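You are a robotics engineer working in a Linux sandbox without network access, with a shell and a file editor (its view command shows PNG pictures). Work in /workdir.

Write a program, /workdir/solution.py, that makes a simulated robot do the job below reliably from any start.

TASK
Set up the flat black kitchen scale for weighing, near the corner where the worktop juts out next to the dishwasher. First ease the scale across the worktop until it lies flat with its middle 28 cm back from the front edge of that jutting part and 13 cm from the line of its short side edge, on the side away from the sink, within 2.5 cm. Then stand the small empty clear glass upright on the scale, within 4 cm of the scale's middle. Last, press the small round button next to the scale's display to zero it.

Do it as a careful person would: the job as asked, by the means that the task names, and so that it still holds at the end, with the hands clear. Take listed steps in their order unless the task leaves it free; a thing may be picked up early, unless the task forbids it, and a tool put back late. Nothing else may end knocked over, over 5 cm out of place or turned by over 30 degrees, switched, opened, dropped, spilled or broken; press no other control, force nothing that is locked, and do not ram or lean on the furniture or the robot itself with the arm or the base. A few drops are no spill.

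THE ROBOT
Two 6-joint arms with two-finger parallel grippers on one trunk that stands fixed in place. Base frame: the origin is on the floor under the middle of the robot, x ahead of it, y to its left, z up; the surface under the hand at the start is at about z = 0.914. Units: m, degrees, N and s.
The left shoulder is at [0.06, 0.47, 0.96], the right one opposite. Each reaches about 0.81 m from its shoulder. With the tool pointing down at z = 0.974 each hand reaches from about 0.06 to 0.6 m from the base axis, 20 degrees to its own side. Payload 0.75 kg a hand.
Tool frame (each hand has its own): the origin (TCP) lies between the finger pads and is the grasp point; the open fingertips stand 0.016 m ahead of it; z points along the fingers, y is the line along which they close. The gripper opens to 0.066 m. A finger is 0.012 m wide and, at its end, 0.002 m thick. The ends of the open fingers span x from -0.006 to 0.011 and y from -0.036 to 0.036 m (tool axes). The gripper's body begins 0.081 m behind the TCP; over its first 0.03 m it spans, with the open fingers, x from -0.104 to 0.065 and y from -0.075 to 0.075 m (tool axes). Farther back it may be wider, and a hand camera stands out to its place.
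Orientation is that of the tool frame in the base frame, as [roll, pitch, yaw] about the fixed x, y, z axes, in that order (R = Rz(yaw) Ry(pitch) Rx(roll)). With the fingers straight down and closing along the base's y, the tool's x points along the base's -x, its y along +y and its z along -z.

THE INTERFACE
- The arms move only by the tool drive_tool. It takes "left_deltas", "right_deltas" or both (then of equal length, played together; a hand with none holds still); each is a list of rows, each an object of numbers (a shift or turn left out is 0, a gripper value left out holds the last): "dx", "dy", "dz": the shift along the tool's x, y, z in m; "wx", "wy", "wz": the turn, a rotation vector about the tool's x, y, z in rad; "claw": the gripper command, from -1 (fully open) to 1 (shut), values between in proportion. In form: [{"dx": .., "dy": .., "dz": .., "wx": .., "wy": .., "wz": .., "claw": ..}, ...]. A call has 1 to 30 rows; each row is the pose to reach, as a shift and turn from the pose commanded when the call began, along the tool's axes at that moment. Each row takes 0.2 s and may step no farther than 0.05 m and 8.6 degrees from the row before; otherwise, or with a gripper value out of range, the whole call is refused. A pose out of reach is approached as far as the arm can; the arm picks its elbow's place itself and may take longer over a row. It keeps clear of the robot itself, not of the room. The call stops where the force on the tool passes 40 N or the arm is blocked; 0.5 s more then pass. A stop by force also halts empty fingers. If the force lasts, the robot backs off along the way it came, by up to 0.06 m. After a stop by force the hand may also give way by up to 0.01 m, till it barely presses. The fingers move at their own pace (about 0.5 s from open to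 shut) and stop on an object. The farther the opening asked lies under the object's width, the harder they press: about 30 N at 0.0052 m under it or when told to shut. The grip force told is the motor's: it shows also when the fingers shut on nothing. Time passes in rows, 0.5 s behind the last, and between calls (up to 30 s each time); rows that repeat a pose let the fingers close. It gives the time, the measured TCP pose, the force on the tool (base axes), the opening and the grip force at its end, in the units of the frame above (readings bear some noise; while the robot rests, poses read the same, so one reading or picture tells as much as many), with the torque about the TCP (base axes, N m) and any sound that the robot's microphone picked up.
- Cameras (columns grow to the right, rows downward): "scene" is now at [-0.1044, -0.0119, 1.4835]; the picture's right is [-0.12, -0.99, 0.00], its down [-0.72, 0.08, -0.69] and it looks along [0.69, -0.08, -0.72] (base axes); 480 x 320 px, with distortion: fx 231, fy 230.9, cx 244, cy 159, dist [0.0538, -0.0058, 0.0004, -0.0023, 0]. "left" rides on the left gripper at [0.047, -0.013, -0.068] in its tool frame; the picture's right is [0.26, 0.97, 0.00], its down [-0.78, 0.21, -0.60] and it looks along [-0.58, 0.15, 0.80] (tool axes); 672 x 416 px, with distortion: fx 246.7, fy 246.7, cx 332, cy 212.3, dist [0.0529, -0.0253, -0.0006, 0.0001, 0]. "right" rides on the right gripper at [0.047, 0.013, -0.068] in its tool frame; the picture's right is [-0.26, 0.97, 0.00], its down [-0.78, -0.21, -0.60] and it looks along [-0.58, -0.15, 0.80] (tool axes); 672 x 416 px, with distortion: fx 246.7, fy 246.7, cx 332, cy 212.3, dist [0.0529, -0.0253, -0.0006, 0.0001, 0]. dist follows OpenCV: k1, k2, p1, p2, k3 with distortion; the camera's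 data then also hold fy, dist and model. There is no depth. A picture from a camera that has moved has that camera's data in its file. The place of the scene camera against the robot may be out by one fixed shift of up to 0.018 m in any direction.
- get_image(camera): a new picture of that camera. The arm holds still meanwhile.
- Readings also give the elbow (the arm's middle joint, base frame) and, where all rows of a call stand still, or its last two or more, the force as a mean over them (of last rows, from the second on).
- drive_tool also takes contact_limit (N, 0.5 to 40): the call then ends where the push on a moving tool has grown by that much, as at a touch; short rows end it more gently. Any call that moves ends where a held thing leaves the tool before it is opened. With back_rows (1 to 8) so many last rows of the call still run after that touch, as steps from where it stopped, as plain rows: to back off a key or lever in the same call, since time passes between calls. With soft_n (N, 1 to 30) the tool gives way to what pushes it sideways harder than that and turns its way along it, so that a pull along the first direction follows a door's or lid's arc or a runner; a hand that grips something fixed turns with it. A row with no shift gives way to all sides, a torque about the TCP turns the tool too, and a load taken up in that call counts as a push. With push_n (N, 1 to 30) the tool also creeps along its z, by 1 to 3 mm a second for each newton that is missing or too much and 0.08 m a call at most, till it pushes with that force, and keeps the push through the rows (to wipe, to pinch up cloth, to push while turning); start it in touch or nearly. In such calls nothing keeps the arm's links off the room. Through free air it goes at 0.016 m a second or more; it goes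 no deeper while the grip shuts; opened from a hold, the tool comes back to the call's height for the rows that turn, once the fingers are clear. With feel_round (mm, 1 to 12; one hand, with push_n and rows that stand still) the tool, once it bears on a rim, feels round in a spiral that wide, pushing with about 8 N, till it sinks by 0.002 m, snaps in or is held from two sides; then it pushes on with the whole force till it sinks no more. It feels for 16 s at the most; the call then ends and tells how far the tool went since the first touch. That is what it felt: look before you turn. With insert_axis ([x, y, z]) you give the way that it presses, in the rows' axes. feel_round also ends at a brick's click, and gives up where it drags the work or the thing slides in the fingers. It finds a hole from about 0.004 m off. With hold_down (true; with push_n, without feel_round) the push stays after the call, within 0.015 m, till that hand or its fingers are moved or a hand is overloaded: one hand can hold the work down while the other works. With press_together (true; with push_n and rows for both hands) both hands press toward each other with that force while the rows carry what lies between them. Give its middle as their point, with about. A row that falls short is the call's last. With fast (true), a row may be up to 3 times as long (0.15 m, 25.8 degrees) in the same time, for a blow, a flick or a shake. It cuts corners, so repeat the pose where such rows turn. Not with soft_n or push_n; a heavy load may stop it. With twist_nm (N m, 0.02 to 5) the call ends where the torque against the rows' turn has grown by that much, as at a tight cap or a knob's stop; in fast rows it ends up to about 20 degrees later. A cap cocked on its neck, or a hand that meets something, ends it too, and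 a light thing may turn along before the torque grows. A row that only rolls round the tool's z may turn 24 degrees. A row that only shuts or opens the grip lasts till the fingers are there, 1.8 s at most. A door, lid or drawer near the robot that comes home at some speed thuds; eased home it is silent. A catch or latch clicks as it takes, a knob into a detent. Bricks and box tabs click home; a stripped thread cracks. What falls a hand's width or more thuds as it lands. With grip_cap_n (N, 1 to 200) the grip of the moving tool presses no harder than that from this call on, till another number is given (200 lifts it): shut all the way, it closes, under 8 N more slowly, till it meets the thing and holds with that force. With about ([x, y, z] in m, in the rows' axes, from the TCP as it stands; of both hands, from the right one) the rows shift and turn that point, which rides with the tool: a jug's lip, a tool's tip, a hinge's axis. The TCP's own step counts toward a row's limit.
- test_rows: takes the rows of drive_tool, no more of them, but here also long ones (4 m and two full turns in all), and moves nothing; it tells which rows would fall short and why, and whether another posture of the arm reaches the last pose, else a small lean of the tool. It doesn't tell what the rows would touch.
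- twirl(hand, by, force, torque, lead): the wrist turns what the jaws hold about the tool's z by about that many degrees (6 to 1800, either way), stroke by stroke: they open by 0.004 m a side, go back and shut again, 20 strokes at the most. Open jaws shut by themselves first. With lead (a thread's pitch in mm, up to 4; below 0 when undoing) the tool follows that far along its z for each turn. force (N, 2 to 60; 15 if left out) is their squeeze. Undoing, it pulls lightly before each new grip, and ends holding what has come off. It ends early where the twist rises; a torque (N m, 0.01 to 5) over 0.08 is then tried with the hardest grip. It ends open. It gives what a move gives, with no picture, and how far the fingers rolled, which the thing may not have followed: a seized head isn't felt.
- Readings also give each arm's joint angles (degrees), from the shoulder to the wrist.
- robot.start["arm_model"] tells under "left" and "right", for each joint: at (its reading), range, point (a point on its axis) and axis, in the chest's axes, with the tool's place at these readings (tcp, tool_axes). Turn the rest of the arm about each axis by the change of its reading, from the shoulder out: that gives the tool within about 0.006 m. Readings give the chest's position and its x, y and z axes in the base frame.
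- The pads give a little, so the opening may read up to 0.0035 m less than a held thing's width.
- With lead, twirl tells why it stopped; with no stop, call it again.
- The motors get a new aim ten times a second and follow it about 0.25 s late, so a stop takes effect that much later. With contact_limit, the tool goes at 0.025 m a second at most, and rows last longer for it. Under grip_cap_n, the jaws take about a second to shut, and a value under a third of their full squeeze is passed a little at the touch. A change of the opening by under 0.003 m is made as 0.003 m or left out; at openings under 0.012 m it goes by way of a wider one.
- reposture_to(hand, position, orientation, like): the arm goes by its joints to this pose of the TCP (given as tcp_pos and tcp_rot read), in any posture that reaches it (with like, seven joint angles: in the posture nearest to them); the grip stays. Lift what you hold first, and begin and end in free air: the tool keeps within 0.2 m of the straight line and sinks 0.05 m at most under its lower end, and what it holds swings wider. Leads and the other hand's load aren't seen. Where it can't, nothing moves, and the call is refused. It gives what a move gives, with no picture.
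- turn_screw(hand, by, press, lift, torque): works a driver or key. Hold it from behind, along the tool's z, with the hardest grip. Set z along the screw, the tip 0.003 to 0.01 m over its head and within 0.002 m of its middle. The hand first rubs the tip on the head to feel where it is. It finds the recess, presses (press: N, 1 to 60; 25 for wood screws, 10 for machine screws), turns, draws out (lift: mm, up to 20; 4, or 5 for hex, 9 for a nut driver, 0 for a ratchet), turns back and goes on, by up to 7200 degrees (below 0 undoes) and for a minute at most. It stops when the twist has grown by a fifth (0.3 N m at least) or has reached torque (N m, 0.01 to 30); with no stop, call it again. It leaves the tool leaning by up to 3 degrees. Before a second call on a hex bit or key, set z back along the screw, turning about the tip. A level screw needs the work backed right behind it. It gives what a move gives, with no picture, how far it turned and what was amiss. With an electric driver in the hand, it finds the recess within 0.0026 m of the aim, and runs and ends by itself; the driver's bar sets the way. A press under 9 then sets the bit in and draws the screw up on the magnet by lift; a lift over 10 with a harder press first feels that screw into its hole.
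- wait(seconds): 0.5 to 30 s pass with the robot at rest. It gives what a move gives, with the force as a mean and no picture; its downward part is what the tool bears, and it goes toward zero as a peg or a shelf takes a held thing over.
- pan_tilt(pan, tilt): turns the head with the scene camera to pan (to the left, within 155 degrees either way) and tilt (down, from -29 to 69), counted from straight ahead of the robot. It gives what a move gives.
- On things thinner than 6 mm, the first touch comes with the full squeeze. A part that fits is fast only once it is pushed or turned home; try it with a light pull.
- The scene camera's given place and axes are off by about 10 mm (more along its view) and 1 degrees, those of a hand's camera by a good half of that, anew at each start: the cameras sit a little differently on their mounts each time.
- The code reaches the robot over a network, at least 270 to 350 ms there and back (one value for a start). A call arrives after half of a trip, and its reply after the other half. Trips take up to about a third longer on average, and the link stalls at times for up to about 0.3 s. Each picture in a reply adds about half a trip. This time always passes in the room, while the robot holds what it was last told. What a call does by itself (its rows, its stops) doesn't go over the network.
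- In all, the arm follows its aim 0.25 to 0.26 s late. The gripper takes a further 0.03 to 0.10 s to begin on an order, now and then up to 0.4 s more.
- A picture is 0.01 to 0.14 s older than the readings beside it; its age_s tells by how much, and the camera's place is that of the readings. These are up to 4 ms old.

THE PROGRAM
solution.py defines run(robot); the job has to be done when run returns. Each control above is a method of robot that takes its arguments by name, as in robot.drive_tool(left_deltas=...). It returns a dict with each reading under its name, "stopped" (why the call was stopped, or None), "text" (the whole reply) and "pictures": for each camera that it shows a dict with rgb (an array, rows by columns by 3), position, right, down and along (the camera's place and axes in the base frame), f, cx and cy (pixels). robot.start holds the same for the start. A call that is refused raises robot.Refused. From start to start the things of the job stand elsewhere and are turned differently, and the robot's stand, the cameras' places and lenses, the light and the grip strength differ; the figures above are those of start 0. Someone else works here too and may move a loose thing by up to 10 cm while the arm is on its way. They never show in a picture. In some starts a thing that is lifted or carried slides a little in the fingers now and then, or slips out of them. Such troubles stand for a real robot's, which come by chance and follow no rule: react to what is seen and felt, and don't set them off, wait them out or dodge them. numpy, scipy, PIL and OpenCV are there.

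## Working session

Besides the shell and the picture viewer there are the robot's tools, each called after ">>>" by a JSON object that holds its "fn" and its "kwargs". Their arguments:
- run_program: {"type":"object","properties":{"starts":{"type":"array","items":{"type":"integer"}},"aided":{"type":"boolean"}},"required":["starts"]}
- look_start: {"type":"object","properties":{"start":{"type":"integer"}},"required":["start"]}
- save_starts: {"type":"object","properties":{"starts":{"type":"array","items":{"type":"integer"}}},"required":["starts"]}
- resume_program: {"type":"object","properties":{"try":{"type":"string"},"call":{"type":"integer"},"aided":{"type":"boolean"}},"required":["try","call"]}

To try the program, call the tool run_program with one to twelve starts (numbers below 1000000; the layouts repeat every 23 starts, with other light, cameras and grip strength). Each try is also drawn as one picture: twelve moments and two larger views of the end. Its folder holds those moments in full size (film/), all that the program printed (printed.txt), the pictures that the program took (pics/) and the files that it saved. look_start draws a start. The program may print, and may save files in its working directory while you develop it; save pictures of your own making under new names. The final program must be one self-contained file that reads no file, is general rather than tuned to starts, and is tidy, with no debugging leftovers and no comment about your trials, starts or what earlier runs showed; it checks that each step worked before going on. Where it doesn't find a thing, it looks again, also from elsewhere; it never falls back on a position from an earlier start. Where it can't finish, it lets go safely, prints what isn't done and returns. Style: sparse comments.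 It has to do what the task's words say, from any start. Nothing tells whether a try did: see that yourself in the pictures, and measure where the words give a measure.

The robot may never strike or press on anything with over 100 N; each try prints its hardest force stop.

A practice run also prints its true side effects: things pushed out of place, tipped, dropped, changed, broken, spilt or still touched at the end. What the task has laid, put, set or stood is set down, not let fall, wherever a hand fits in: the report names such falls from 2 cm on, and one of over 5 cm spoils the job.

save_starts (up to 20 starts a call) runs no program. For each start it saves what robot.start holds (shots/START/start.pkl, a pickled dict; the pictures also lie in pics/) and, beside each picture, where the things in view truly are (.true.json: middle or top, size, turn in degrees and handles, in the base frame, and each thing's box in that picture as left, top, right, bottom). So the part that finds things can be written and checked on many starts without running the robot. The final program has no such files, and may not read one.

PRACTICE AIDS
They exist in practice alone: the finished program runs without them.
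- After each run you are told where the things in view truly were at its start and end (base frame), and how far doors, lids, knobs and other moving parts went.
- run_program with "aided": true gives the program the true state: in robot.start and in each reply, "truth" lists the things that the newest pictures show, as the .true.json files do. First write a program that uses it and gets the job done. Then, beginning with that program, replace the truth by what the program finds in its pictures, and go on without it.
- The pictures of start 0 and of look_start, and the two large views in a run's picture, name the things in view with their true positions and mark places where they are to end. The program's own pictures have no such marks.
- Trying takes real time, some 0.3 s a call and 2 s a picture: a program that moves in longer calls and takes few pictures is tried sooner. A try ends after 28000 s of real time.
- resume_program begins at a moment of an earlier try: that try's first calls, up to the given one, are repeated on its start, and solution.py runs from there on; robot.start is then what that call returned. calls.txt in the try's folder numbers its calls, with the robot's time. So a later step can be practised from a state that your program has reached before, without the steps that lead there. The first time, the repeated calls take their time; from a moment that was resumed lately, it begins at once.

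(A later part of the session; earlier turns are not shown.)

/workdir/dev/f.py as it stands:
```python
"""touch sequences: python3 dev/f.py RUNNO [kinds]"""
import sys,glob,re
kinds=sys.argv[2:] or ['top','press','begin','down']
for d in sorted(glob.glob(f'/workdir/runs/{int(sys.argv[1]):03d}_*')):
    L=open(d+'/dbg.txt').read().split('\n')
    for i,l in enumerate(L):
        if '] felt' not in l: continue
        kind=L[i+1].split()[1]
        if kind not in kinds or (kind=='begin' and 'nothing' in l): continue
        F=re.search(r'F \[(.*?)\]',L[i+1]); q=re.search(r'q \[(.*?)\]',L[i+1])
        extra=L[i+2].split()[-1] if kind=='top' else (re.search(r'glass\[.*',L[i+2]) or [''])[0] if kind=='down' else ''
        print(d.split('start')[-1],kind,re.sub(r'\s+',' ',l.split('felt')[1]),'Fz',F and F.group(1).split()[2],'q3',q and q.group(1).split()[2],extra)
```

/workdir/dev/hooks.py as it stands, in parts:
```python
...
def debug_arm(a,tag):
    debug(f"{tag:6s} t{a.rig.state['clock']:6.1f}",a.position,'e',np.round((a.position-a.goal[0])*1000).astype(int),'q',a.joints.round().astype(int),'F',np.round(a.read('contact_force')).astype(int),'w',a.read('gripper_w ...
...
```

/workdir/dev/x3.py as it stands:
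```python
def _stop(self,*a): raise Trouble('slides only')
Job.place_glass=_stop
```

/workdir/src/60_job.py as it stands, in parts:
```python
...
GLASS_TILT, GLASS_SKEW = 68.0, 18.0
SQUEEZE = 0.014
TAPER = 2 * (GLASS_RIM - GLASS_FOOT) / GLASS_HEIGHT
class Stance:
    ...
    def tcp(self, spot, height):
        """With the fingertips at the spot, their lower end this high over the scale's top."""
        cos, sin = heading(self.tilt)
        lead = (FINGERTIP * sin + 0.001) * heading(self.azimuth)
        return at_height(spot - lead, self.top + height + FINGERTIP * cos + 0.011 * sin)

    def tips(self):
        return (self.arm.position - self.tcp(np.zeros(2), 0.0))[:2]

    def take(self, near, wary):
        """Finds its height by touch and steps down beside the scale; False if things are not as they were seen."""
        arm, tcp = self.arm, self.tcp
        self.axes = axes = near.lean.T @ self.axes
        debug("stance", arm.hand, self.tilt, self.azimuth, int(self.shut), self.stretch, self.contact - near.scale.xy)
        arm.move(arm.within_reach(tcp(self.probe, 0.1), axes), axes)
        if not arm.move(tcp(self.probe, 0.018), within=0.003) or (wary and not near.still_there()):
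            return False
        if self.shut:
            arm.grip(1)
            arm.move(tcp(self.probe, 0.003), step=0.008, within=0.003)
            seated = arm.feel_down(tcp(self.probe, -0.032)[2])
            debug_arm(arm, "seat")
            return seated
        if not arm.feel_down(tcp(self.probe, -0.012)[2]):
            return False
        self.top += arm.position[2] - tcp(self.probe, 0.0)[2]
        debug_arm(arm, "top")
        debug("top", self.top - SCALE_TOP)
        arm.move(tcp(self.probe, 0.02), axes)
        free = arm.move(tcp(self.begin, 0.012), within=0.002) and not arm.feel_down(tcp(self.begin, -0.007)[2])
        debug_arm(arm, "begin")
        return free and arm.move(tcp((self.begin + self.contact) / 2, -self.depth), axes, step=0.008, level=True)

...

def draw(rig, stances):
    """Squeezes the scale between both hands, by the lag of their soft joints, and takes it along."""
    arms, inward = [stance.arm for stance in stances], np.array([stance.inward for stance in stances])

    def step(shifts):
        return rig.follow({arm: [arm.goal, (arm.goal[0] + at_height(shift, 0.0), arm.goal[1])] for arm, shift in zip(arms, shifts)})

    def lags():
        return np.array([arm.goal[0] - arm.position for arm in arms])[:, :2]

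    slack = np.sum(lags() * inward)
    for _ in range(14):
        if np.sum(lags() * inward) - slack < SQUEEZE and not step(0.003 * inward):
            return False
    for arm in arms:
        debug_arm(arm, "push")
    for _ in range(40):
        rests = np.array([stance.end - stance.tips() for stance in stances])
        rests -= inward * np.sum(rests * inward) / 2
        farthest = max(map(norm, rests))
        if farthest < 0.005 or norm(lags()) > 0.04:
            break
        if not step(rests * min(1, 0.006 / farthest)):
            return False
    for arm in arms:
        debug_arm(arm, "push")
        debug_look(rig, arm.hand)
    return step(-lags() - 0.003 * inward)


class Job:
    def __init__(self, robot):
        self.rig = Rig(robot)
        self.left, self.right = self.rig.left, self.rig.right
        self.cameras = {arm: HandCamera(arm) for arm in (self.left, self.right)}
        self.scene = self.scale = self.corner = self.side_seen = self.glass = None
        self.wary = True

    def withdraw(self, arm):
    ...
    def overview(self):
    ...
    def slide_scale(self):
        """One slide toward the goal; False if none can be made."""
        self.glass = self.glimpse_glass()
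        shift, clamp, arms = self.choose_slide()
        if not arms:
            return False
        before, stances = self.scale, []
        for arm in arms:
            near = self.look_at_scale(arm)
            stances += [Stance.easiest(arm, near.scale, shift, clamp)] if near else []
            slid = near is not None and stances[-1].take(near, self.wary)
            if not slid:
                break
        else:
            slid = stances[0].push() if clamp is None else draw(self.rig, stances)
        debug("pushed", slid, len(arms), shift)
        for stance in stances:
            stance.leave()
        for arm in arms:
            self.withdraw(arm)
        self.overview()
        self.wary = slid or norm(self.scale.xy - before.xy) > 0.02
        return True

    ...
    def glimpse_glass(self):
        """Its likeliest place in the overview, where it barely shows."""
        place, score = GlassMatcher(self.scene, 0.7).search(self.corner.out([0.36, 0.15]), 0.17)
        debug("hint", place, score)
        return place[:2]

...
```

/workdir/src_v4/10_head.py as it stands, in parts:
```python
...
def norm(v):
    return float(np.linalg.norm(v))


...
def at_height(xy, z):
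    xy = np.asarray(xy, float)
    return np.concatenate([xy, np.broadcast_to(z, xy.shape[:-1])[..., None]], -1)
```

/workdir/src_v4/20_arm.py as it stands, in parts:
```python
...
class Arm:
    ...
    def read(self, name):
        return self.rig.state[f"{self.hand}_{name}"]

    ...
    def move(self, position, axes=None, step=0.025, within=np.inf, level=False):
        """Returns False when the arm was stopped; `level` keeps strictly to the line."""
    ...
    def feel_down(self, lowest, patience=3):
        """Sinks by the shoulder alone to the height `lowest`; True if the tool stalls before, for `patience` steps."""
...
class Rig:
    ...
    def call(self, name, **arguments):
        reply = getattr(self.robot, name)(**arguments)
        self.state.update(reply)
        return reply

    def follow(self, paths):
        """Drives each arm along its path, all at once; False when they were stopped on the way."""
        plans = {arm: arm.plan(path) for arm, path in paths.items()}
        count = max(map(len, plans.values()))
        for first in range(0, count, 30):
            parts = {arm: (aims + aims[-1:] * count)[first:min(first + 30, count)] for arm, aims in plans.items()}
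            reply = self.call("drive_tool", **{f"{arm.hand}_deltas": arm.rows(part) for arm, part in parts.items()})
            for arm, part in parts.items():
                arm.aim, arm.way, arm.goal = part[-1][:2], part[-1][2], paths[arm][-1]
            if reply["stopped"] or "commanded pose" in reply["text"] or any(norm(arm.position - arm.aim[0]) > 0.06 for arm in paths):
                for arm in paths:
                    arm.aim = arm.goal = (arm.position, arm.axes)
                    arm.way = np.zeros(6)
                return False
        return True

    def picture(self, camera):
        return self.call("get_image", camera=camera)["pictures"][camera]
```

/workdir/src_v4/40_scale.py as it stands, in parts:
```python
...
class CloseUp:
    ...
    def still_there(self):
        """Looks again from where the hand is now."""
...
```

```bash
cd /workdir && python3 - <<'EOF'
p='src/60_job.py'
s=open(p).read()
a=s.index('def draw(rig, stances):'); b=s.index('class Job:')
new='''def draw(rig, stances):
    """Clamps the scale between both hands and takes it along."""
    arms, inward = [stance.arm for stance in stances], np.array([stance.inward for stance in stances])
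    held = rig.follow({arm: [arm.goal, (arm.position + at_height(0.012 * way, 0.0), arm.goal[1])] for arm, way in zip(arms, inward)})
    held = held and rig.squeeze(0 * inward, SQUEEZE)
    for _ in range(10):
        for arm in arms:
            debug_arm(arm, "push")
        rests = np.array([stance.end - stance.tips() for stance in stances])
        rests -= inward * np.sum(rests * inward) / 2
        farthest = max(map(norm, rests))
        if farthest < 0.005 or not held:
            break
        held = rig.squeeze(rests * min(0.8, 0.02 / farthest), SQUEEZE)
    rig.follow({arm: [arm.goal, (arm.position - at_height(0.01 * way, 0.0), arm.goal[1])] for arm, way in zip(arms, inward)})
    return held


'''
s=s[:a]+new+s[b:]
s=s.replace("SQUEEZE = 0.014","SQUEEZE = 5.0")
open(p,'w').write(s)
p='src/20_arm.py'
s=open(p).read()
old=s[s.index('            if reply["stopped"] or "commanded pose" in reply["text"]'):s.index('    def picture(self, camera):')]
new='''            if self.halted(reply, paths):
                return False
        return True

    def squeeze(self, shifts, force):
        """The left and the right hand shift level while they press toward each other."""
        arms = self.left, self.right
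        rows = {f"{arm.hand}_deltas": arm.rows([(arm.aim[0] + at_height(shift * k / 8, 0.0), arm.aim[1], arm.way) for k in range(1, 9)])
                for arm, shift in zip(arms, shifts)}
        middle = self.right.aim[1].T @ (self.left.position - self.right.position) / 2
        reply = self.call("drive_tool", **rows, push_n=force, press_together=True, about=middle.tolist())
        for arm in arms:
            arm.aim, arm.goal = (arm.aim[0] + arm.position - arm.goal[0], arm.aim[1]), (arm.position, arm.goal[1])
        return not self.halted(reply, arms)

    def halted(self, reply, arms):
        """After a stop, the commanded pose is the measured one."""
        if reply["stopped"] or "commanded pose" in reply["text"] or any(norm(arm.position - arm.aim[0]) > 0.06 for arm in arms):
            for arm in arms:
                arm.aim = arm.goal = (arm.position, arm.axes)
                arm.way = np.zeros(6)
            return True
        return False

'''
s=s.replace(old,new)
open(p,'w').write(s)
EOF
sh dev/build.sh dev/x3.py
```

```text
(no output)
```

>>> {"fn": "resume_program", "kwargs": {"try": "028_start63", "call": 74, "aided": true}}

```text
start 63: the program ran to its end; ended at 247 s after 72 calls; force stops 0; side effects: none; picture: runs/030_start63/film.png
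truly, at the start (base frame, m): kitchen scale middle [0.321, -0.122, 0.923], turned -90.0 degrees; near end of the bench top [0.655, -0.095, 0.914], turned -90.0 degrees; juice glass middle [0.563, 0.086, 0.952], turned 68.0 degrees; kitchen scale tare button middle [0.235, -0.177, 0.933], slid to -0.0 (shut 0.0, open 0.002); used dinner plate middle [0.615, -0.41, 0.926], turned -90.0 degrees; dishwasher start button middle [0.377, 0.132, 0.808], slid to -0.0 (shut 0.0, open 0.003); dishwasher quick button middle [0.377, 0.19, 0.808], slid to -0.0 (shut 0.0, open 0.003); dishwasher power button middle [0.377, 0.248, 0.808], slid to -0.0 (shut 0.0, open 0.003); cutlery drawer middle [0.526, -0.34, 0.751], slid to 0.0 (shut 0.0, open 0.59); used cereal bowl middle [0.56, -0.65, 0.948], turned -90.0 degrees; spray trigger middle [0.715, 0.115, 1.144], turned to -0.0 degrees (shut 0.0, open 22.0)
truly, at the end (base frame, m): kitchen scale middle [0.508, -0.17, 0.923], turned -88.0 degrees; near end of the bench top [0.655, -0.095, 0.914], turned -90.0 degrees; juice glass middle [0.563, 0.086, 0.952], turned 68.0 degrees; kitchen scale tare button middle [0.424, -0.227, 0.933], slid to -0.0 (shut 0.0, open 0.002); salad spinner bowl middle [0.588, 0.392, 0.984], turned -90.0 degrees; salad spinner basket middle [0.588, 0.392, 0.977], turned -90.0 degrees; striped tea towel middle [0.478, 0.648, 0.929], its own corners [[0.507, 0.755, 0.843], [0.314, 0.615, 0.861], [0.511, 0.55, 0.921], [0.376, 0.661, 0.941]], 25% lying open; used dinner plate middle [0.615, -0.41, 0.926], turned -90.0 degrees; used cereal bowl middle [0.56, -0.65, 0.948], turned -90.0 degrees; dishwasher power button middle [0.377, 0.248, 0.808], slid to -0.0 (shut 0.0, open 0.003); frying pan middle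 [0.699, 0.47, 0.986], turned 77.0 degrees; dishwasher quick button middle [0.377, 0.19, 0.808], slid to -0.0 (shut 0.0, open 0.003); printed drying mat middle [0.666, 0.453, 0.917], turned -90.0 degrees
truly, parts that move: kitchen scale tare button slides from 0 (shut) to 2 (open) mm: -0 at the start, -0 to -0 on the way, -0 at the end; dishwasher start button slides from 0 (shut) to 3 (open) mm: -0 at the start, -0 to -0 on the way, -0 at the end; dishwasher quick button slides from 0 (shut) to 3 (open) mm: -0 at the start, -0 to -0 on the way, -0 at the end; dishwasher power button slides from 0 (shut) to 3 (open) mm: -0 at the start, -0 to -0 on the way, -0 at the end; cutlery drawer slides from 0 (shut) to 590 (open) mm: 0 at the start, 0 to 0 on the way, 0 at the end; spray trigger turns from 0 (shut) to 22 (open) degrees: -0 at the start, -0 to -0 on the way, -0 at the end; utensil drawer slides from 0 (shut) to 590 (open) mm: 0 at the start, 0 to 0 on the way, 0 at the end
Not done: slides only
```

>>> {"fn": "resume_program", "kwargs": {"try": "028_start51", "call": 89, "aided": true}}

```text
start 51: the program ran to its end; ended at 263 s after 58 calls; force stops 1, the hardest at 40 N; side effects: none; picture: runs/031_start51/film.png
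truly, at the start (base frame, m): kitchen scale middle [0.459, -0.079, 0.923], turned -90.0 degrees; near end of the bench top [0.755, -0.045, 0.914], turned -90.0 degrees; juice glass middle [0.633, 0.206, 0.952], turned -122.0 degrees; kitchen scale tare button middle [0.373, -0.134, 0.933], slid to -0.0 (shut 0.0, open 0.002); dishwasher start button middle [0.477, 0.182, 0.808], slid to -0.0 (shut 0.0, open 0.003); dishwasher quick button middle [0.477, 0.24, 0.808], slid to -0.0 (shut 0.0, open 0.003); dishwasher power button middle [0.477, 0.298, 0.808], slid to -0.0 (shut 0.0, open 0.003)
truly, at the end (base frame, m): kitchen scale middle [0.612, -0.12, 0.923], turned -92.0 degrees; near end of the bench top [0.755, -0.045, 0.914], turned -90.0 degrees; juice glass middle [0.633, 0.206, 0.952], turned -122.0 degrees; kitchen scale tare button middle [0.524, -0.172, 0.933], slid to -0.0 (shut 0.0, open 0.002); salad spinner bowl middle [0.688, 0.442, 0.984], turned -90.0 degrees; dishwasher power button middle [0.477, 0.298, 0.808], slid to -0.0 (shut 0.0, open 0.003); salad spinner basket middle [0.688, 0.442, 0.977], turned -90.0 degrees; striped tea towel middle [0.578, 0.698, 0.929], its own corners [[0.607, 0.805, 0.843], [0.414, 0.665, 0.861], [0.611, 0.6, 0.921], [0.476, 0.711, 0.941]], 25% lying open; dishwasher quick button middle [0.477, 0.24, 0.808], slid to -0.0 (shut 0.0, open 0.003); used cereal bowl middle [0.66, -0.6, 0.948], turned -90.0 degrees
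truly, parts that move: kitchen scale tare button slides from 0 (shut) to 2 (open) mm: -0 at the start, -0 to -0 on the way, -0 at the end; dishwasher start button slides from 0 (shut) to 3 (open) mm: -0 at the start, -0 to -0 on the way, -0 at the end; dishwasher quick button slides from 0 (shut) to 3 (open) mm: -0 at the start, -0 to -0 on the way, -0 at the end; dishwasher power button slides from 0 (shut) to 3 (open) mm: -0 at the start, -0 to -0 on the way, -0 at the end; cutlery drawer slides from 0 (shut) to 590 (open) mm: 0 at the start, 0 to 0 on the way, 0 at the end; spray trigger turns from 0 (shut) to 22 (open) degrees: -0 at the start, -0 to -0 on the way, -0 at the end; utensil drawer slides from 0 (shut) to 590 (open) mm: 0 at the start, 0 to 0 on the way, 0 at the end
Not done: slides only
```

```bash
cd /workdir && python3 dev/s.py 30 31; grep -h -E "push|TRUTH|seat|felt|stance" runs/030_*/dbg.txt runs/031_*/dbg.txt | cut -c1-200
```

```text
030_start63 E(-33,-48,-1d) Lt42s st41 ABORT@3 Lt45s Rt12s ok E(-8,-0,2d)
031_start51 E(-19,-32,1d) Lt45s st14 Rt24s st17 
   !@5 229.4 drive_tool stopped in row 8 (left hand): the force on the tool passed its limit at 40 N (the readings are from after the stop); the commanded 
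   ABORT@5 E(-10,-3,-1d)
[0]    TRUTH right scale[ 0.537 -0.124  0.923]y-91t0 glass[0.563 0.086 0.952]y68t0
[2] stance left 42 -50.0 1 0.545 [-0.073   0.0868]
[3] pushed False 2 [-0.0331 -0.0475]
[5] stance left 45 -50.0 1 0.535 [-0.073   0.0867]
[5] felt [ 3.3  3.3  2.6  6.4  2.   2.8  3.   3.4  1.2  0.1 -0. ]
[5] seat   t 185.1 [ 0.4601 -0.0067  0.926 ] e [0 0 5] q [-51  32  78   4  29   2] F [-3  2  8] w 0.0
[6] stance right 12 50.0 1 0.478 [-0.077  -0.0832]
[6] felt [ 6.5  1.   5.9  0.8  5.3  0.3  1.6  0.9  0.1 -0. ]
[6] seat   t 207.1 [ 0.459  -0.2294  0.9302] e [-1  0  7] q [ 30  19  90   2  63 -19] F [-14  -9   8] w 0.0
[6] push   t 210.6 [ 0.4608 -0.0266  0.9266] e [0 0 0] q [-52  36  71   6  34  -1] F [-14  21   1] w 0.0
[6] push   t 210.6 [ 0.4609 -0.2105  0.9323] e [0 0 0] q [ 32  21  86   1  66 -17] F [-18 -16  -1] w 0.0
[6] push   t 213.0 [ 0.4637 -0.0334  0.927 ] e [0 0 0] q [-53  38  68   8  36  -5] F [-11  27   1] w 0.0
[6] push   t 213.0 [ 0.4552 -0.2185  0.9302] e [0 0 0] q [ 32  20  89   1  64 -17] F [19  8  8] w 0.0
[6] push   t 215.4 [ 0.4534 -0.0482  0.9274] e [0 0 0] q [-55  39  66  11  37  -8] F [-9 30  0] w 0.0
[6] push   t 215.4 [ 0.4454 -0.2336  0.9302] e [0 0 0] q [ 31  17  93   1  62 -18] F [15  4  8] w 0.0
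[6] push   t 217.8 [ 0.4419 -0.0612  0.9279] e [0 0 0] q [-57  40  64  13  38 -11] F [-8 31  3] w 0.0
[6] push   t 217.8 [ 0.4353 -0.2473  0.9304] e [0 0 0] q [ 30  14  97   1  61 -19] F [17  5  6] w 0.0
[6] push   t 220.2 [ 0.4324 -0.0708  0.928 ] e [0 0 0] q [-58  40  62  14  39 -14] F [-7 31  2] w 0.0
[6] push   t 220.2 [ 0.4299 -0.2575  0.9305] e [0 0 0] q [ 30  12 100   1  61 -20] F [16  2  7] w 0.0
[6] push   t 222.6 [ 0.4309 -0.072   0.928 ] e [0 0 0] q [-58  41  62  15  40 -14] F [-8 35  1] w 0.0
[6] push   t 222.6 [ 0.4293 -0.2587  0.9304] e [0 0 0] q [ 29  12 100   1  61 -20] F [14  0  7] w 0.0
[6] pushed True 2 [-0.0331 -0.0475]
[7]    TRUTH scene scale[ 0.508 -0.17   0.923]y-88t0 glass[0.563 0.086 0.952]y68t0
[0]    TRUTH right scale[ 0.623 -0.09   0.923]y-89t0 glass[0.633 0.206 0.952]y-122t0
[2] stance left 45 -50.0 1 0.58 [-0.0519  0.0838]
[3] felt [ 3.9  1.7  1.9  2.5  2.   5.7  0.1 -0.3  0.2]
[3] seat   t 192.2 [0.5724 0.02   0.9368] e [ 1  0 10] q [-39  43  58 -14  35  14] F [-4  3  9] w 0.0
[4] stance right 24 50.0 1 0.543 [-0.0481 -0.0861]
[5] felt [ 5.1  2.3  5.6  0.6  3.7  1.2  5.6 -0.  -0.   0.1]
[5] seat   t 218.5 [ 0.5712 -0.2018  0.9298] e [ 0 -2  6] q [ 25  35  66   8  62 -31] F [-11  -6  11] w 0.0
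[5] push   t 222.0 [0.5725 0.0029 0.9368] e [0 0 0] q [-40  47  50 -10  41  10] F [-22  22   0] w 0.0
[5] push   t 222.0 [ 0.572  -0.1855  0.9299] e [0 0 0] q [ 27  37  61   7  64 -29] F [-22 -14  -2] w 0.0
[5] push   t 224.4 [ 0.5763 -0.0046  0.9366] e [0 0 0] q [-41  50  45  -7  43   6] F [-19  29   0] w 0.0
[5] push   t 224.4 [ 0.5658 -0.192   0.93  ] e [0 0 0] q [ 27  35  66   7  62 -30] F [24 11  9] w 0.0
[5] push   t 226.8 [ 0.5701 -0.0162  0.9367] e [0 0 0] q [-43  51  43  -4  43   2] F [-18  32   0] w 0.0
[5] push   t 226.8 [ 0.5585 -0.2029  0.9299] e [0 0 0] q [ 26  32  70   8  60 -31] F [21  8  9] w 0.0
[5] push   t 229.4 [ 0.5658 -0.0237  0.9367] e [0 0 0] q [-44  51  42  -2  44   0] F [ 13 -12   4] w 0.0
[5] push   t 229.4 [ 0.5557 -0.2126  0.9299] e [0 0 0] q [ 25  31  72   8  59 -31] F [6 1 6] w 0.0
[5] pushed False 2 [-0.0192 -0.0317]
[6]    TRUTH scene scale[ 0.612 -0.12   0.923]y-92t0 glass[0.633 0.206 0.952]y-122t0
```

```bash
cd /workdir && python3 - <<'EOF'
p='src/60_job.py'
s=open(p).read()
s=s.replace("""        if not arm.move(tcp(self.probe, 0.018), within=0.003) or (wary and not near.still_there()):
            return False
        if self.shut:""","""        if not arm.move(tcp(self.probe, 0.018), within=0.003):
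            return False
        if self.shut:""")
s=s.replace("""        if not arm.feel_down(tcp(self.probe, -0.012)[2]):
            return False
""","""        if (wary and not near.still_there()) or not arm.feel_down(tcp(self.probe, -0.012)[2]):
            return False
""")
s=s.replace("""        self.overview()
        self.glass = self.glimpse_glass()
        for _ in range(30):""","""        self.overview()
        self.glass = self.glimpse_glass()
        for _ in range(30):""")
open(p,'w').write(s)
EOF
sh dev/build.sh
```

```text
(no output)
```

>>> {"fn": "run_program", "kwargs": {"starts": [100,101,102,103,104,105,106,107], "aided": true}}

```text
start 100: the program ran to its end; ended at 311 s after 180 calls; force stops 0; side effects: none; picture: runs/032_start100/film.png
truly, at the start (base frame, m): kitchen scale middle [0.392, -0.089, 0.923], turned -90.0 degrees; near end of the bench top [0.655, -0.045, 0.914], turned -90.0 degrees; juice glass middle [0.508, 0.223, 0.952], turned -155.0 degrees; kitchen scale tare button middle [0.306, -0.144, 0.933], slid to -0.0 (shut 0.0, open 0.002); dishwasher start button middle [0.377, 0.182, 0.808], slid to -0.0 (shut 0.0, open 0.003); dishwasher quick button middle [0.377, 0.24, 0.808], slid to -0.0 (shut 0.0, open 0.003); dishwasher power button middle [0.377, 0.298, 0.808], slid to -0.0 (shut 0.0, open 0.003); used dinner plate middle [0.615, -0.36, 0.926], turned -90.0 degrees; cutlery drawer middle [0.526, -0.289, 0.751], slid to 0.0 (shut 0.0, open 0.59); spray trigger middle [0.715, 0.165, 1.144], turned to -0.0 degrees (shut 0.0, open 22.0)
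truly, at the end (base frame, m): kitchen scale middle [0.506, -0.125, 0.923], turned -90.0 degrees; near end of the bench top [0.655, -0.045, 0.914], turned -90.0 degrees; juice glass middle [0.491, -0.103, 0.97], turned -167.0 degrees; kitchen scale tare button middle [0.421, -0.18, 0.933], slid to -0.0 (shut 0.0, open 0.002); salad spinner bowl middle [0.588, 0.442, 0.984], turned -90.0 degrees; salad spinner basket middle [0.588, 0.442, 0.977], turned -90.0 degrees; used cereal bowl middle [0.56, -0.6, 0.948], turned -90.0 degrees; striped tea towel middle [0.478, 0.698, 0.929], its own corners [[0.507, 0.805, 0.843], [0.314, 0.666, 0.861], [0.511, 0.6, 0.921], [0.376, 0.711, 0.941]], 25% lying open; dishwasher power button middle [0.377, 0.298, 0.808], slid to -0.0 (shut 0.0, open 0.003); used dinner plate middle [0.615, -0.36, 0.926], turned -90.0 degrees; dishwasher quick button middle [0.377, 0.24, 0.808], slid to -0.0 (shut 0.0, open 0.003); frying pan middle [0.699, 0.52, 0.986], turned 77.0 degrees; printed drying mat middle [0.666, 0.503, 0.917], turned -90.0 degrees; used coffee mug middle [0.54, -0.76, 0.961], turned -130.0 degrees; dishwasher start button middle [0.377, 0.182, 0.808], slid to -0.0 (shut 0.0, open 0.003)
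truly, parts that move: kitchen scale tare button slides from 0 (shut) to 2 (open) mm: -0 at the start, -0 to 2 on the way, -0 at the end; dishwasher start button slides from 0 (shut) to 3 (open) mm: -0 at the start, -0 to -0 on the way, -0 at the end; dishwasher quick button slides from 0 (shut) to 3 (open) mm: -0 at the start, -0 to -0 on the way, -0 at the end; dishwasher power button slides from 0 (shut) to 3 (open) mm: -0 at the start, -0 to -0 on the way, -0 at the end; cutlery drawer slides from 0 (shut) to 590 (open) mm: 0 at the start, 0 to 0 on the way, 0 at the end; spray trigger turns from 0 (shut) to 22 (open) degrees: -0 at the start, -0 to -0 on the way, -0 at the end; utensil drawer slides from 0 (shut) to 590 (open) mm: 0 at the start, 0 to 0 on the way, 0 at the end
Done: the scale lies at its place, the glass stands on it and the display reads zero.

start 101: the program ran to its end; ended at 317 s after 188 calls; force stops 0; side effects: none; picture: runs/032_start101/film.png
truly, at the start (base frame, m): kitchen scale middle [0.356, -0.169, 0.923], turned -90.0 degrees; near end of the bench top [0.655, -0.045, 0.914], turned -90.0 degrees; juice glass middle [0.586, 0.157, 0.952], turned 5.0 degrees; kitchen scale tare button middle [0.27, -0.224, 0.933], slid to -0.0 (shut 0.0, open 0.002); dishwasher start button middle [0.377, 0.182, 0.808], slid to -0.0 (shut 0.0, open 0.003); dishwasher quick button middle [0.377, 0.24, 0.808], slid to -0.0 (shut 0.0, open 0.003); used dinner plate middle [0.615, -0.36, 0.926], turned -90.0 degrees; dishwasher power button middle [0.377, 0.298, 0.808], slid to -0.0 (shut 0.0, open 0.003); cutlery drawer middle [0.526, -0.289, 0.751], slid to 0.0 (shut 0.0, open 0.59)
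truly, at the end (base frame, m): kitchen scale middle [0.509, -0.117, 0.923], turned -90.0 degrees; near end of the bench top [0.655, -0.045, 0.914], turned -90.0 degrees; juice glass middle [0.503, -0.118, 0.97], turned -32.0 degrees; kitchen scale tare button middle [0.423, -0.172, 0.933], slid to -0.0 (shut 0.0, open 0.002); salad spinner bowl middle [0.588, 0.442, 0.984], turned -90.0 degrees; salad spinner basket middle [0.588, 0.442, 0.977], turned -90.0 degrees; used cereal bowl middle [0.56, -0.6, 0.948], turned -90.0 degrees; striped tea towel middle [0.478, 0.698, 0.929], its own corners [[0.507, 0.805, 0.843], [0.314, 0.666, 0.861], [0.511, 0.6, 0.921], [0.376, 0.711, 0.941]], 25% lying open; used dinner plate middle [0.615, -0.36, 0.926], turned -90.0 degrees; frying pan middle [0.699, 0.52, 0.986], turned 77.0 degrees; used coffee mug middle [0.54, -0.76, 0.961], turned -130.0 degrees; printed drying mat middle [0.666, 0.503, 0.917], turned -90.0 degrees
truly, parts that move: kitchen scale tare button slides from 0 (shut) to 2 (open) mm: -0 at the start, -0 to 2 on the way, -0 at the end; dishwasher start button slides from 0 (shut) to 3 (open) mm: -0 at the start, -0 to -0 on the way, -0 at the end; dishwasher quick button slides from 0 (shut) to 3 (open) mm: -0 at the start, -0 to -0 on the way, -0 at the end; dishwasher power button slides from 0 (shut) to 3 (open) mm: -0 at the start, -0 to -0 on the way, -0 at the end; cutlery drawer slides from 0 (shut) to 590 (open) mm: 0 at the start, 0 to 0 on the way, 0 at the end; utensil drawer slides from 0 (shut) to 590 (open) mm: 0 at the start, 0 to 0 on the way, 0 at the end; spray trigger turns from 0 (shut) to 22 (open) degrees: -0 at the start, -0 to -0 on the way, -0 at the end
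Done: the scale lies at its place, the glass stands on it and the display reads zero.

start 102: the program ran to its end; ended at 308 s after 183 calls; force stops 0; side effects: none; picture: runs/032_start102/film.png
truly, at the start (base frame, m): kitchen scale middle [0.42, -0.023, 0.923], turned -90.0 degrees; near end of the bench top [0.705, 0.005, 0.914], turned -90.0 degrees; juice glass middle [0.672, 0.19, 0.952], turned -61.0 degrees; kitchen scale tare button middle [0.334, -0.078, 0.933], slid to -0.0 (shut 0.0, open 0.002); dishwasher start button middle [0.427, 0.232, 0.808], slid to -0.0 (shut 0.0, open 0.003); dishwasher quick button middle [0.427, 0.29, 0.808], slid to -0.0 (shut 0.0, open 0.003); dishwasher power button middle [0.427, 0.348, 0.808], slid to -0.0 (shut 0.0, open 0.003)
truly, at the end (base frame, m): kitchen scale middle [0.551, -0.071, 0.923], turned -90.0 degrees; near end of the bench top [0.705, 0.005, 0.914], turned -90.0 degrees; juice glass middle [0.549, -0.073, 0.97], turned -98.0 degrees; salad spinner bowl middle [0.638, 0.492, 0.984], turned -90.0 degrees; salad spinner basket middle [0.638, 0.492, 0.977], turned -90.0 degrees; dishwasher power button middle [0.427, 0.348, 0.808], slid to -0.0 (shut 0.0, open 0.003); used cereal bowl middle [0.61, -0.55, 0.948], turned -90.0 degrees; dishwasher quick button middle [0.427, 0.29, 0.808], slid to -0.0 (shut 0.0, open 0.003); dishwasher start button middle [0.427, 0.232, 0.808], slid to -0.0 (shut 0.0, open 0.003); used coffee mug middle [0.59, -0.71, 0.961], turned -130.0 degrees; striped tea towel middle [0.528, 0.748, 0.929], its own corners [[0.557, 0.855, 0.843], [0.364, 0.716, 0.861], [0.561, 0.65, 0.921], [0.426, 0.761, 0.941]], 25% lying open
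truly, parts that move: kitchen scale tare button slides from 0 (shut) to 2 (open) mm: -0 at the start, -0 to 2 on the way, -0 at the end; dishwasher start button slides from 0 (shut) to 3 (open) mm: -0 at the start, -0 to -0 on the way, -0 at the end; dishwasher quick button slides from 0 (shut) to 3 (open) mm: -0 at the start, -0 to -0 on the way, -0 at the end; dishwasher power button slides from 0 (shut) to 3 (open) mm: -0 at the start, -0 to -0 on the way, -0 at the end; spray trigger turns from 0 (shut) to 22 (open) degrees: -0 at the start, -0 to -0 on the way, -0 at the end; cutlery drawer slides from 0 (shut) to 590 (open) mm: 0 at the start, 0 to 0 on the way, 0 at the end; utensil drawer slides from 0 (shut) to 590 (open) mm: 0 at the start, 0 to 0 on the way, 0 at the end
Done: the scale lies at its place, the glass stands on it and the display reads zero.

start 103: the program ran to its end; ended at 319 s after 194 calls; force stops 0; side effects: none; picture: runs/032_start103/film.png
truly, at the start (base frame, m): kitchen scale middle [0.44, -0.034, 0.923], turned -90.0 degrees; near end of the bench top [0.705, 0.005, 0.914], turned -90.0 degrees; juice glass middle [0.583, 0.236, 0.952], turned -68.0 degrees; kitchen scale tare button middle [0.354, -0.089, 0.933], slid to -0.0 (shut 0.0, open 0.002); dishwasher start button middle [0.427, 0.232, 0.808], slid to -0.0 (shut 0.0, open 0.003); dishwasher quick button middle [0.427, 0.29, 0.808], slid to -0.0 (shut 0.0, open 0.003); dishwasher power button middle [0.427, 0.348, 0.808], slid to -0.0 (shut 0.0, open 0.003)
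truly, at the end (base frame, m): kitchen scale middle [0.555, -0.076, 0.923], turned -91.0 degrees; near end of the bench top [0.705, 0.005, 0.914], turned -90.0 degrees; juice glass middle [0.557, -0.08, 0.97], turned -106.0 degrees; salad spinner bowl middle [0.638, 0.492, 0.984], turned -90.0 degrees; salad spinner basket middle [0.638, 0.492, 0.977], turned -90.0 degrees; used cereal bowl middle [0.61, -0.55, 0.948], turned -90.0 degrees; used coffee mug middle [0.59, -0.71, 0.961], turned -130.0 degrees
truly, parts that move: kitchen scale tare button slides from 0 (shut) to 2 (open) mm: -0 at the start, -0 to 2 on the way, -0 at the end; dishwasher start button slides from 0 (shut) to 3 (open) mm: -0 at the start, -0 to -0 on the way, -0 at the end; dishwasher quick button slides from 0 (shut) to 3 (open) mm: -0 at the start, -0 to -0 on the way, -0 at the end; dishwasher power button slides from 0 (shut) to 3 (open) mm: -0 at the start, -0 to -0 on the way, -0 at the end; spray trigger turns from 0 (shut) to 22 (open) degrees: -0 at the start, -0 to -0 on the way, -0 at the end; cutlery drawer slides from 0 (shut) to 590 (open) mm: 0 at the start, 0 to 0 on the way, 0 at the end; utensil drawer slides from 0 (shut) to 590 (open) mm: 0 at the start, 0 to 0 on the way, 0 at the end
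Done: the scale lies at its place, the glass stands on it and the display reads zero.

start 104: the program ran to its end; ended at 249 s after 128 calls; force stops 0; side effects: none; picture: runs/032_start104/film.png
truly, at the start (base frame, m): kitchen scale middle [0.459, -0.102, 0.923], turned -90.0 degrees; near end of the bench top [0.705, -0.045, 0.914], turned -90.0 degrees; juice glass middle [0.615, 0.194, 0.952], turned 166.0 degrees; kitchen scale tare button middle [0.373, -0.157, 0.933], slid to -0.0 (shut 0.0, open 0.002); dishwasher start button middle [0.427, 0.182, 0.808], slid to -0.0 (shut 0.0, open 0.003); dishwasher quick button middle [0.427, 0.24, 0.808], slid to -0.0 (shut 0.0, open 0.003); dishwasher power button middle [0.427, 0.298, 0.808], slid to -0.0 (shut 0.0, open 0.003)
truly, at the end (base frame, m): kitchen scale middle [0.557, -0.114, 0.923], turned -90.0 degrees; near end of the bench top [0.705, -0.045, 0.914], turned -90.0 degrees; juice glass middle [0.561, -0.11, 0.97], turned 132.0 degrees; kitchen scale tare button middle [0.471, -0.168, 0.933], slid to -0.0 (shut 0.0, open 0.002); salad spinner bowl middle [0.638, 0.442, 0.984], turned -90.0 degrees; salad spinner basket middle [0.638, 0.442, 0.977], turned -90.0 degrees; used cereal bowl middle [0.61, -0.6, 0.948], turned -90.0 degrees; striped tea towel middle [0.528, 0.698, 0.929], its own corners [[0.557, 0.805, 0.843], [0.364, 0.665, 0.861], [0.561, 0.6, 0.921], [0.426, 0.711, 0.941]], 25% lying open; used dinner plate middle [0.665, -0.36, 0.926], turned -90.0 degrees
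truly, parts that move: kitchen scale tare button slides from 0 (shut) to 2 (open) mm: -0 at the start, -0 to 2 on the way, -0 at the end; dishwasher start button slides from 0 (shut) to 3 (open) mm: -0 at the start, -0 to -0 on the way, -0 at the end; dishwasher quick button slides from 0 (shut) to 3 (open) mm: -0 at the start, -0 to -0 on the way, -0 at the end; dishwasher power button slides from 0 (shut) to 3 (open) mm: -0 at the start, -0 to -0 on the way, -0 at the end; cutlery drawer slides from 0 (shut) to 590 (open) mm: 0 at the start, 0 to 0 on the way, 0 at the end; utensil drawer slides from 0 (shut) to 590 (open) mm: 0 at the start, 0 to 0 on the way, 0 at the end; spray trigger turns from 0 (shut) to 22 (open) degrees: -0 at the start, -0 to -0 on the way, -0 at the end
Done: the scale lies at its place, the glass stands on it and the display reads zero.

start 105: the program ran to its end; ended at 293 s after 164 calls; force stops 0; side effects: none; picture: runs/032_start105/film.png
truly, at the start (base frame, m): kitchen scale middle [0.476, -0.092, 0.923], turned -90.0 degrees; near end of the bench top [0.705, -0.045, 0.914], turned -90.0 degrees; juice glass middle [0.564, 0.167, 0.952], turned 27.0 degrees; used coffee mug middle [0.59, -0.76, 0.961], turned -130.0 degrees; dishwasher start button middle [0.427, 0.182, 0.808], slid to -0.0 (shut 0.0, open 0.003); dishwasher quick button middle [0.427, 0.24, 0.808], slid to -0.0 (shut 0.0, open 0.003); teaspoon middle [0.56, -0.92, 0.921], turned -82.0 degrees; used cereal bowl middle [0.61, -0.6, 0.948], turned -90.0 degrees
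truly, at the end (base frame, m): kitchen scale middle [0.557, -0.116, 0.923], turned -89.0 degrees; near end of the bench top [0.705, -0.045, 0.914], turned -90.0 degrees; juice glass middle [0.561, -0.113, 0.97], turned -7.0 degrees; salad spinner bowl middle [0.638, 0.442, 0.984], turned -90.0 degrees; salad spinner basket middle [0.638, 0.442, 0.977], turned -90.0 degrees; used cereal bowl middle [0.61, -0.6, 0.948], turned -90.0 degrees; striped tea towel middle [0.528, 0.698, 0.929], its own corners [[0.557, 0.805, 0.843], [0.364, 0.665, 0.861], [0.561, 0.6, 0.921], [0.426, 0.711, 0.941]], 25% lying open; dishwasher quick button middle [0.427, 0.24, 0.808], slid to -0.0 (shut 0.0, open 0.003); used dinner plate middle [0.665, -0.36, 0.926], turned -90.0 degrees
truly, parts that move: dishwasher start button slides from 0 (shut) to 3 (open) mm: -0 at the start, -0 to -0 on the way, -0 at the end; dishwasher quick button slides from 0 (shut) to 3 (open) mm: -0 at the start, -0 to -0 on the way, -0 at the end; kitchen scale tare button slides from 0 (shut) to 2 (open) mm: -0 at the start, -0 to 2 on the way, -0 at the end; dishwasher power button slides from 0 (shut) to 3 (open) mm: -0 at the start, -0 to -0 on the way, -0 at the end; cutlery drawer slides from 0 (shut) to 590 (open) mm: 0 at the start, 0 to 0 on the way, 0 at the end; utensil drawer slides from 0 (shut) to 590 (open) mm: 0 at the start, 0 to 0 on the way, 0 at the end; spray trigger turns from 0 (shut) to 22 (open) degrees: -0 at the start, -0 to -0 on the way, -0 at the end
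Done: the scale lies at its place, the glass stands on it and the display reads zero.

start 106: the program ran to its end; ended at 306 s after 182 calls; force stops 0; side effects: none; picture: runs/032_start106/film.png
truly, at the start (base frame, m): kitchen scale middle [0.375, -0.144, 0.923], turned -90.0 degrees; near end of the bench top [0.705, 0.005, 0.914], turned -90.0 degrees; juice glass middle [0.675, 0.259, 0.952], turned -98.0 degrees; kitchen scale tare button middle [0.289, -0.199, 0.933], slid to -0.0 (shut 0.0, open 0.002); dishwasher start button middle [0.427, 0.232, 0.808], slid to -0.0 (shut 0.0, open 0.003); dishwasher quick button middle [0.427, 0.29, 0.808], slid to -0.0 (shut 0.0, open 0.003); dishwasher power button middle [0.427, 0.348, 0.808], slid to -0.0 (shut 0.0, open 0.003); used dinner plate middle [0.665, -0.31, 0.926], turned -90.0 degrees; cutlery drawer middle [0.576, -0.239, 0.751], slid to 0.0 (shut 0.0, open 0.59)
truly, at the end (base frame, m): kitchen scale middle [0.553, -0.076, 0.923], turned -92.0 degrees; near end of the bench top [0.705, 0.005, 0.914], turned -90.0 degrees; juice glass middle [0.559, -0.071, 0.97], turned -142.0 degrees; salad spinner bowl middle [0.638, 0.492, 0.984], turned -90.0 degrees; salad spinner basket middle [0.638, 0.492, 0.977], turned -90.0 degrees; dishwasher power button middle [0.427, 0.348, 0.808], slid to -0.0 (shut 0.0, open 0.003); used cereal bowl middle [0.61, -0.55, 0.948], turned -90.0 degrees; dishwasher quick button middle [0.427, 0.29, 0.808], slid to -0.0 (shut 0.0, open 0.003); dishwasher start button middle [0.427, 0.232, 0.808], slid to -0.0 (shut 0.0, open 0.003)
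truly, parts that move: kitchen scale tare button slides from 0 (shut) to 2 (open) mm: -0 at the start, -0 to 2 on the way, -0 at the end; dishwasher start button slides from 0 (shut) to 3 (open) mm: -0 at the start, -0 to -0 on the way, -0 at the end; dishwasher quick button slides from 0 (shut) to 3 (open) mm: -0 at the start, -0 to -0 on the way, -0 at the end; dishwasher power button slides from 0 (shut) to 3 (open) mm: -0 at the start, -0 to -0 on the way, -0 at the end; cutlery drawer slides from 0 (shut) to 590 (open) mm: 0 at the start, 0 to 0 on the way, 0 at the end; utensil drawer slides from 0 (shut) to 590 (open) mm: 0 at the start, 0 to 0 on the way, 0 at the end; spray trigger turns from 0 (shut) to 22 (open) degrees: -0 at the start, -0 to -0 on the way, -0 at the end
Done: the scale lies at its place, the glass stands on it and the display reads zero.

start 107: the program ran to its end; ended at 315 s after 184 calls; force stops 0; side effects: none; picture: runs/032_start107/film.png
truly, at the start (base frame, m): kitchen scale middle [0.32, -0.115, 0.923], turned -90.0 degrees; near end of the bench top [0.655, 0.005, 0.914], turned -90.0 degrees; juice glass middle [0.568, 0.184, 0.952], turned -100.0 degrees; kitchen scale tare button middle [0.234, -0.17, 0.933], slid to -0.0 (shut 0.0, open 0.002); dishwasher start button middle [0.377, 0.232, 0.808], slid to -0.0 (shut 0.0, open 0.003); dishwasher quick button middle [0.377, 0.29, 0.808], slid to -0.0 (shut 0.0, open 0.003); used dinner plate middle [0.615, -0.31, 0.926], turned -90.0 degrees; dishwasher power button middle [0.377, 0.348, 0.808], slid to -0.0 (shut 0.0, open 0.003); cutlery drawer middle [0.526, -0.24, 0.751], slid to 0.0 (shut 0.0, open 0.59)
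truly, at the end (base frame, m): kitchen scale middle [0.504, -0.076, 0.923], turned -91.0 degrees; near end of the bench top [0.655, 0.005, 0.914], turned -90.0 degrees; juice glass middle [0.492, -0.089, 0.97], turned -120.0 degrees; salad spinner bowl middle [0.588, 0.492, 0.984], turned -90.0 degrees; salad spinner basket middle [0.588, 0.492, 0.977], turned -90.0 degrees; used cereal bowl middle [0.56, -0.55, 0.948], turned -90.0 degrees; used dinner plate middle [0.615, -0.31, 0.926], turned -90.0 degrees; used coffee mug middle [0.54, -0.71, 0.961], turned -130.0 degrees; striped tea towel middle [0.478, 0.748, 0.929], its own corners [[0.507, 0.855, 0.843], [0.314, 0.715, 0.861], [0.511, 0.65, 0.921], [0.376, 0.761, 0.941]], 25% lying open; frying pan middle [0.699, 0.57, 0.986], turned 77.0 degrees
truly, parts that move: kitchen scale tare button slides from 0 (shut) to 2 (open) mm: -0 at the start, -0 to 2 on the way, -0 at the end; dishwasher start button slides from 0 (shut) to 3 (open) mm: -0 at the start, -0 to -0 on the way, -0 at the end; dishwasher quick button slides from 0 (shut) to 3 (open) mm: -0 at the start, -0 to -0 on the way, -0 at the end; dishwasher power button slides from 0 (shut) to 3 (open) mm: -0 at the start, -0 to -0 on the way, -0 at the end; cutlery drawer slides from 0 (shut) to 590 (open) mm: 0 at the start, 0 to 0 on the way, 0 at the end; utensil drawer slides from 0 (shut) to 590 (open) mm: 0 at the start, 0 to 0 on the way, 0 at the end; spray trigger turns from 0 (shut) to 22 (open) degrees: -0 at the start, -0 to -0 on the way, -0 at the end
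Done: the scale lies at its place, the glass stands on it and the display reads zero.
```

```bash
cd /workdir; python3 dev/s.py 32; python3 dev/f.py 32 down
```

```text
032_start100 E(109,-32,0d) Lt30 st6 ok E(108,3,-1d) Rt12 st6 ok E(44,-4,1d) Rt12 st16 ok E(-7,1,0d) g0.52 w55 W57 un0.95 E(-6,4,0d) on(-16,22)0.49 on(-16,24)0.32 on(-10,24)0.34 click E(-5,3,1d) on(-18,20)0.48 ink30
032_start101 E(144,50,-1d) Rt12 st6 ok E(144,-4,-1d) Rt12 st11 ok E(52,-2,-1d) Rt12 st8 ok E(-6,-2,-1d) g0.52 w54 un0.99 on(-4,0)0.47 on(-4,0)0.35 on(0,0)0.34 click E(-6,-3,-1d) on(-4,0)0.47 ink30
032_start102 E(133,-45,1d) Lt24 st4 ok E(135,-3,-1d) Rt12 st9 ok E(53,-4,2d) Rt21 st4 ok E(4,0,1d) g0.53 w54 un0.94 on(-4,-4)0.52 on(3,-2)0.46 btn0.58@23 on(2,-2)0.38 click E(5,0,1d) on(-3,-6)0.51 ink30
032_start103 E(112,-36,0d) Lt30 st6 ok E(113,4,-1d) Rt12 st6 ok E(41,8,-2d) Rt21 st12 ok E(-1,5,-1d) g0.53 w55 un0.99 on(0,-6)0.49 on(-2,-6)0.36 btn0.67@23 on(6,-4)0.34 click E(-0,5,-0d) on(-2,-6)0.47 ink29
032_start104 E(93,-18,0d) close0.59@2 Rt12 st6 ok E(-4,-8,0d) g0.56 w54 un0.99 on(2,2)0.52 on(-2,2)0.39 on(6,4)0.36 click E(-3,-8,0d) on(4,4)0.54 ink30
032_start105 E(78,-29,-1d) Rt12 st61 ABORT@3 E(153,-23,1d) Rt12 st12 ok E(64,-6,0d) Rt12 st9 ok E(-5,-5,1d) g0.54 w56 un0.98 on(0,0)0.46 on(8,4)0.36 on(2,2)0.37 click E(-4,-5,1d) on(2,0)0.45 ink29
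032_start106 E(178,75,2d) Rt12 st11 ok E(176,-4,-3d) Rt12 st8 ok E(68,4,-2d) Rt18 st6 ok E(2,8,-1d) g0.50 w55 un0.99 on(7,6)0.54 on(12,5)0.34 on(11,6)0.35 click E(3,8,-1d) on(6,4)0.54 ink30
032_start107 E(181,45,0d) Rt12 st4 ok E(182,-3,-1d) Rt12 st0 ok E(68,3,0d) Rt12 st4 ok E(-5,6,-1d) g0.56 w55 un1.00 on(-10,-16)0.47 on(-10,-14)0.41 on(-10,-14)0.40 click E(-5,5,-0d) on(-10,-16)0.47 ink30
100 down  [-0. -0. -0. 0.1 0.1 0.1] Fz 8 q3 50 glass[ 0.494 -0.12   0.972]y177t6
101 down  [ 2.1 -0.2 3.4 2.2 5.5 4. 2.5 3.9 1.2 2. 2.8 -0. 0.1 -0. -0. ] Fz 3 q3 51 glass[ 0.503 -0.117  0.97 ]y-32t1
102 down  [1.5 0.2 1.9 3.6 1. 0.1 0.1 0.4] Fz 4 q3 56 glass[ 0.55  -0.075  0.971]y-99t4
103 down  [ 1.7 2.6 4. 7. -0.3 0.3 0.1 0.1] Fz 5 q3 52 glass[ 0.558 -0.079  0.97 ]y-108t2
104 down  [10.5 2.5 2.5 2.5 2.4 1.7 0.8 6.4 -0. -0.2 0.1 0.1] Fz 3 q3 34 glass[ 0.56  -0.111  0.971]y132t4
105 down  [ 6.1 -0.3 3.1 2.6 1.9 6.3 0.8 0.1 -0. -0. ] Fz 1 q3 36 glass[ 0.561 -0.113  0.97 ]y-7t0
106 down  [ 1.5 3.7 5.1 2. 2.3 1.6 5.3 1. 3.8 0.1 0.1 -0. -0. ] Fz 5 q3 53 glass[ 0.558 -0.072  0.97 ]y-142t0
107 down  [ 1.1 3.3 0.7 4.3 2.9 0.1 4.5 3.5 3.3 1.8 0.1 -0. -0. ] Fz 7 q3 61 glass[ 0.492 -0.089  0.97 ]y-120t1
```

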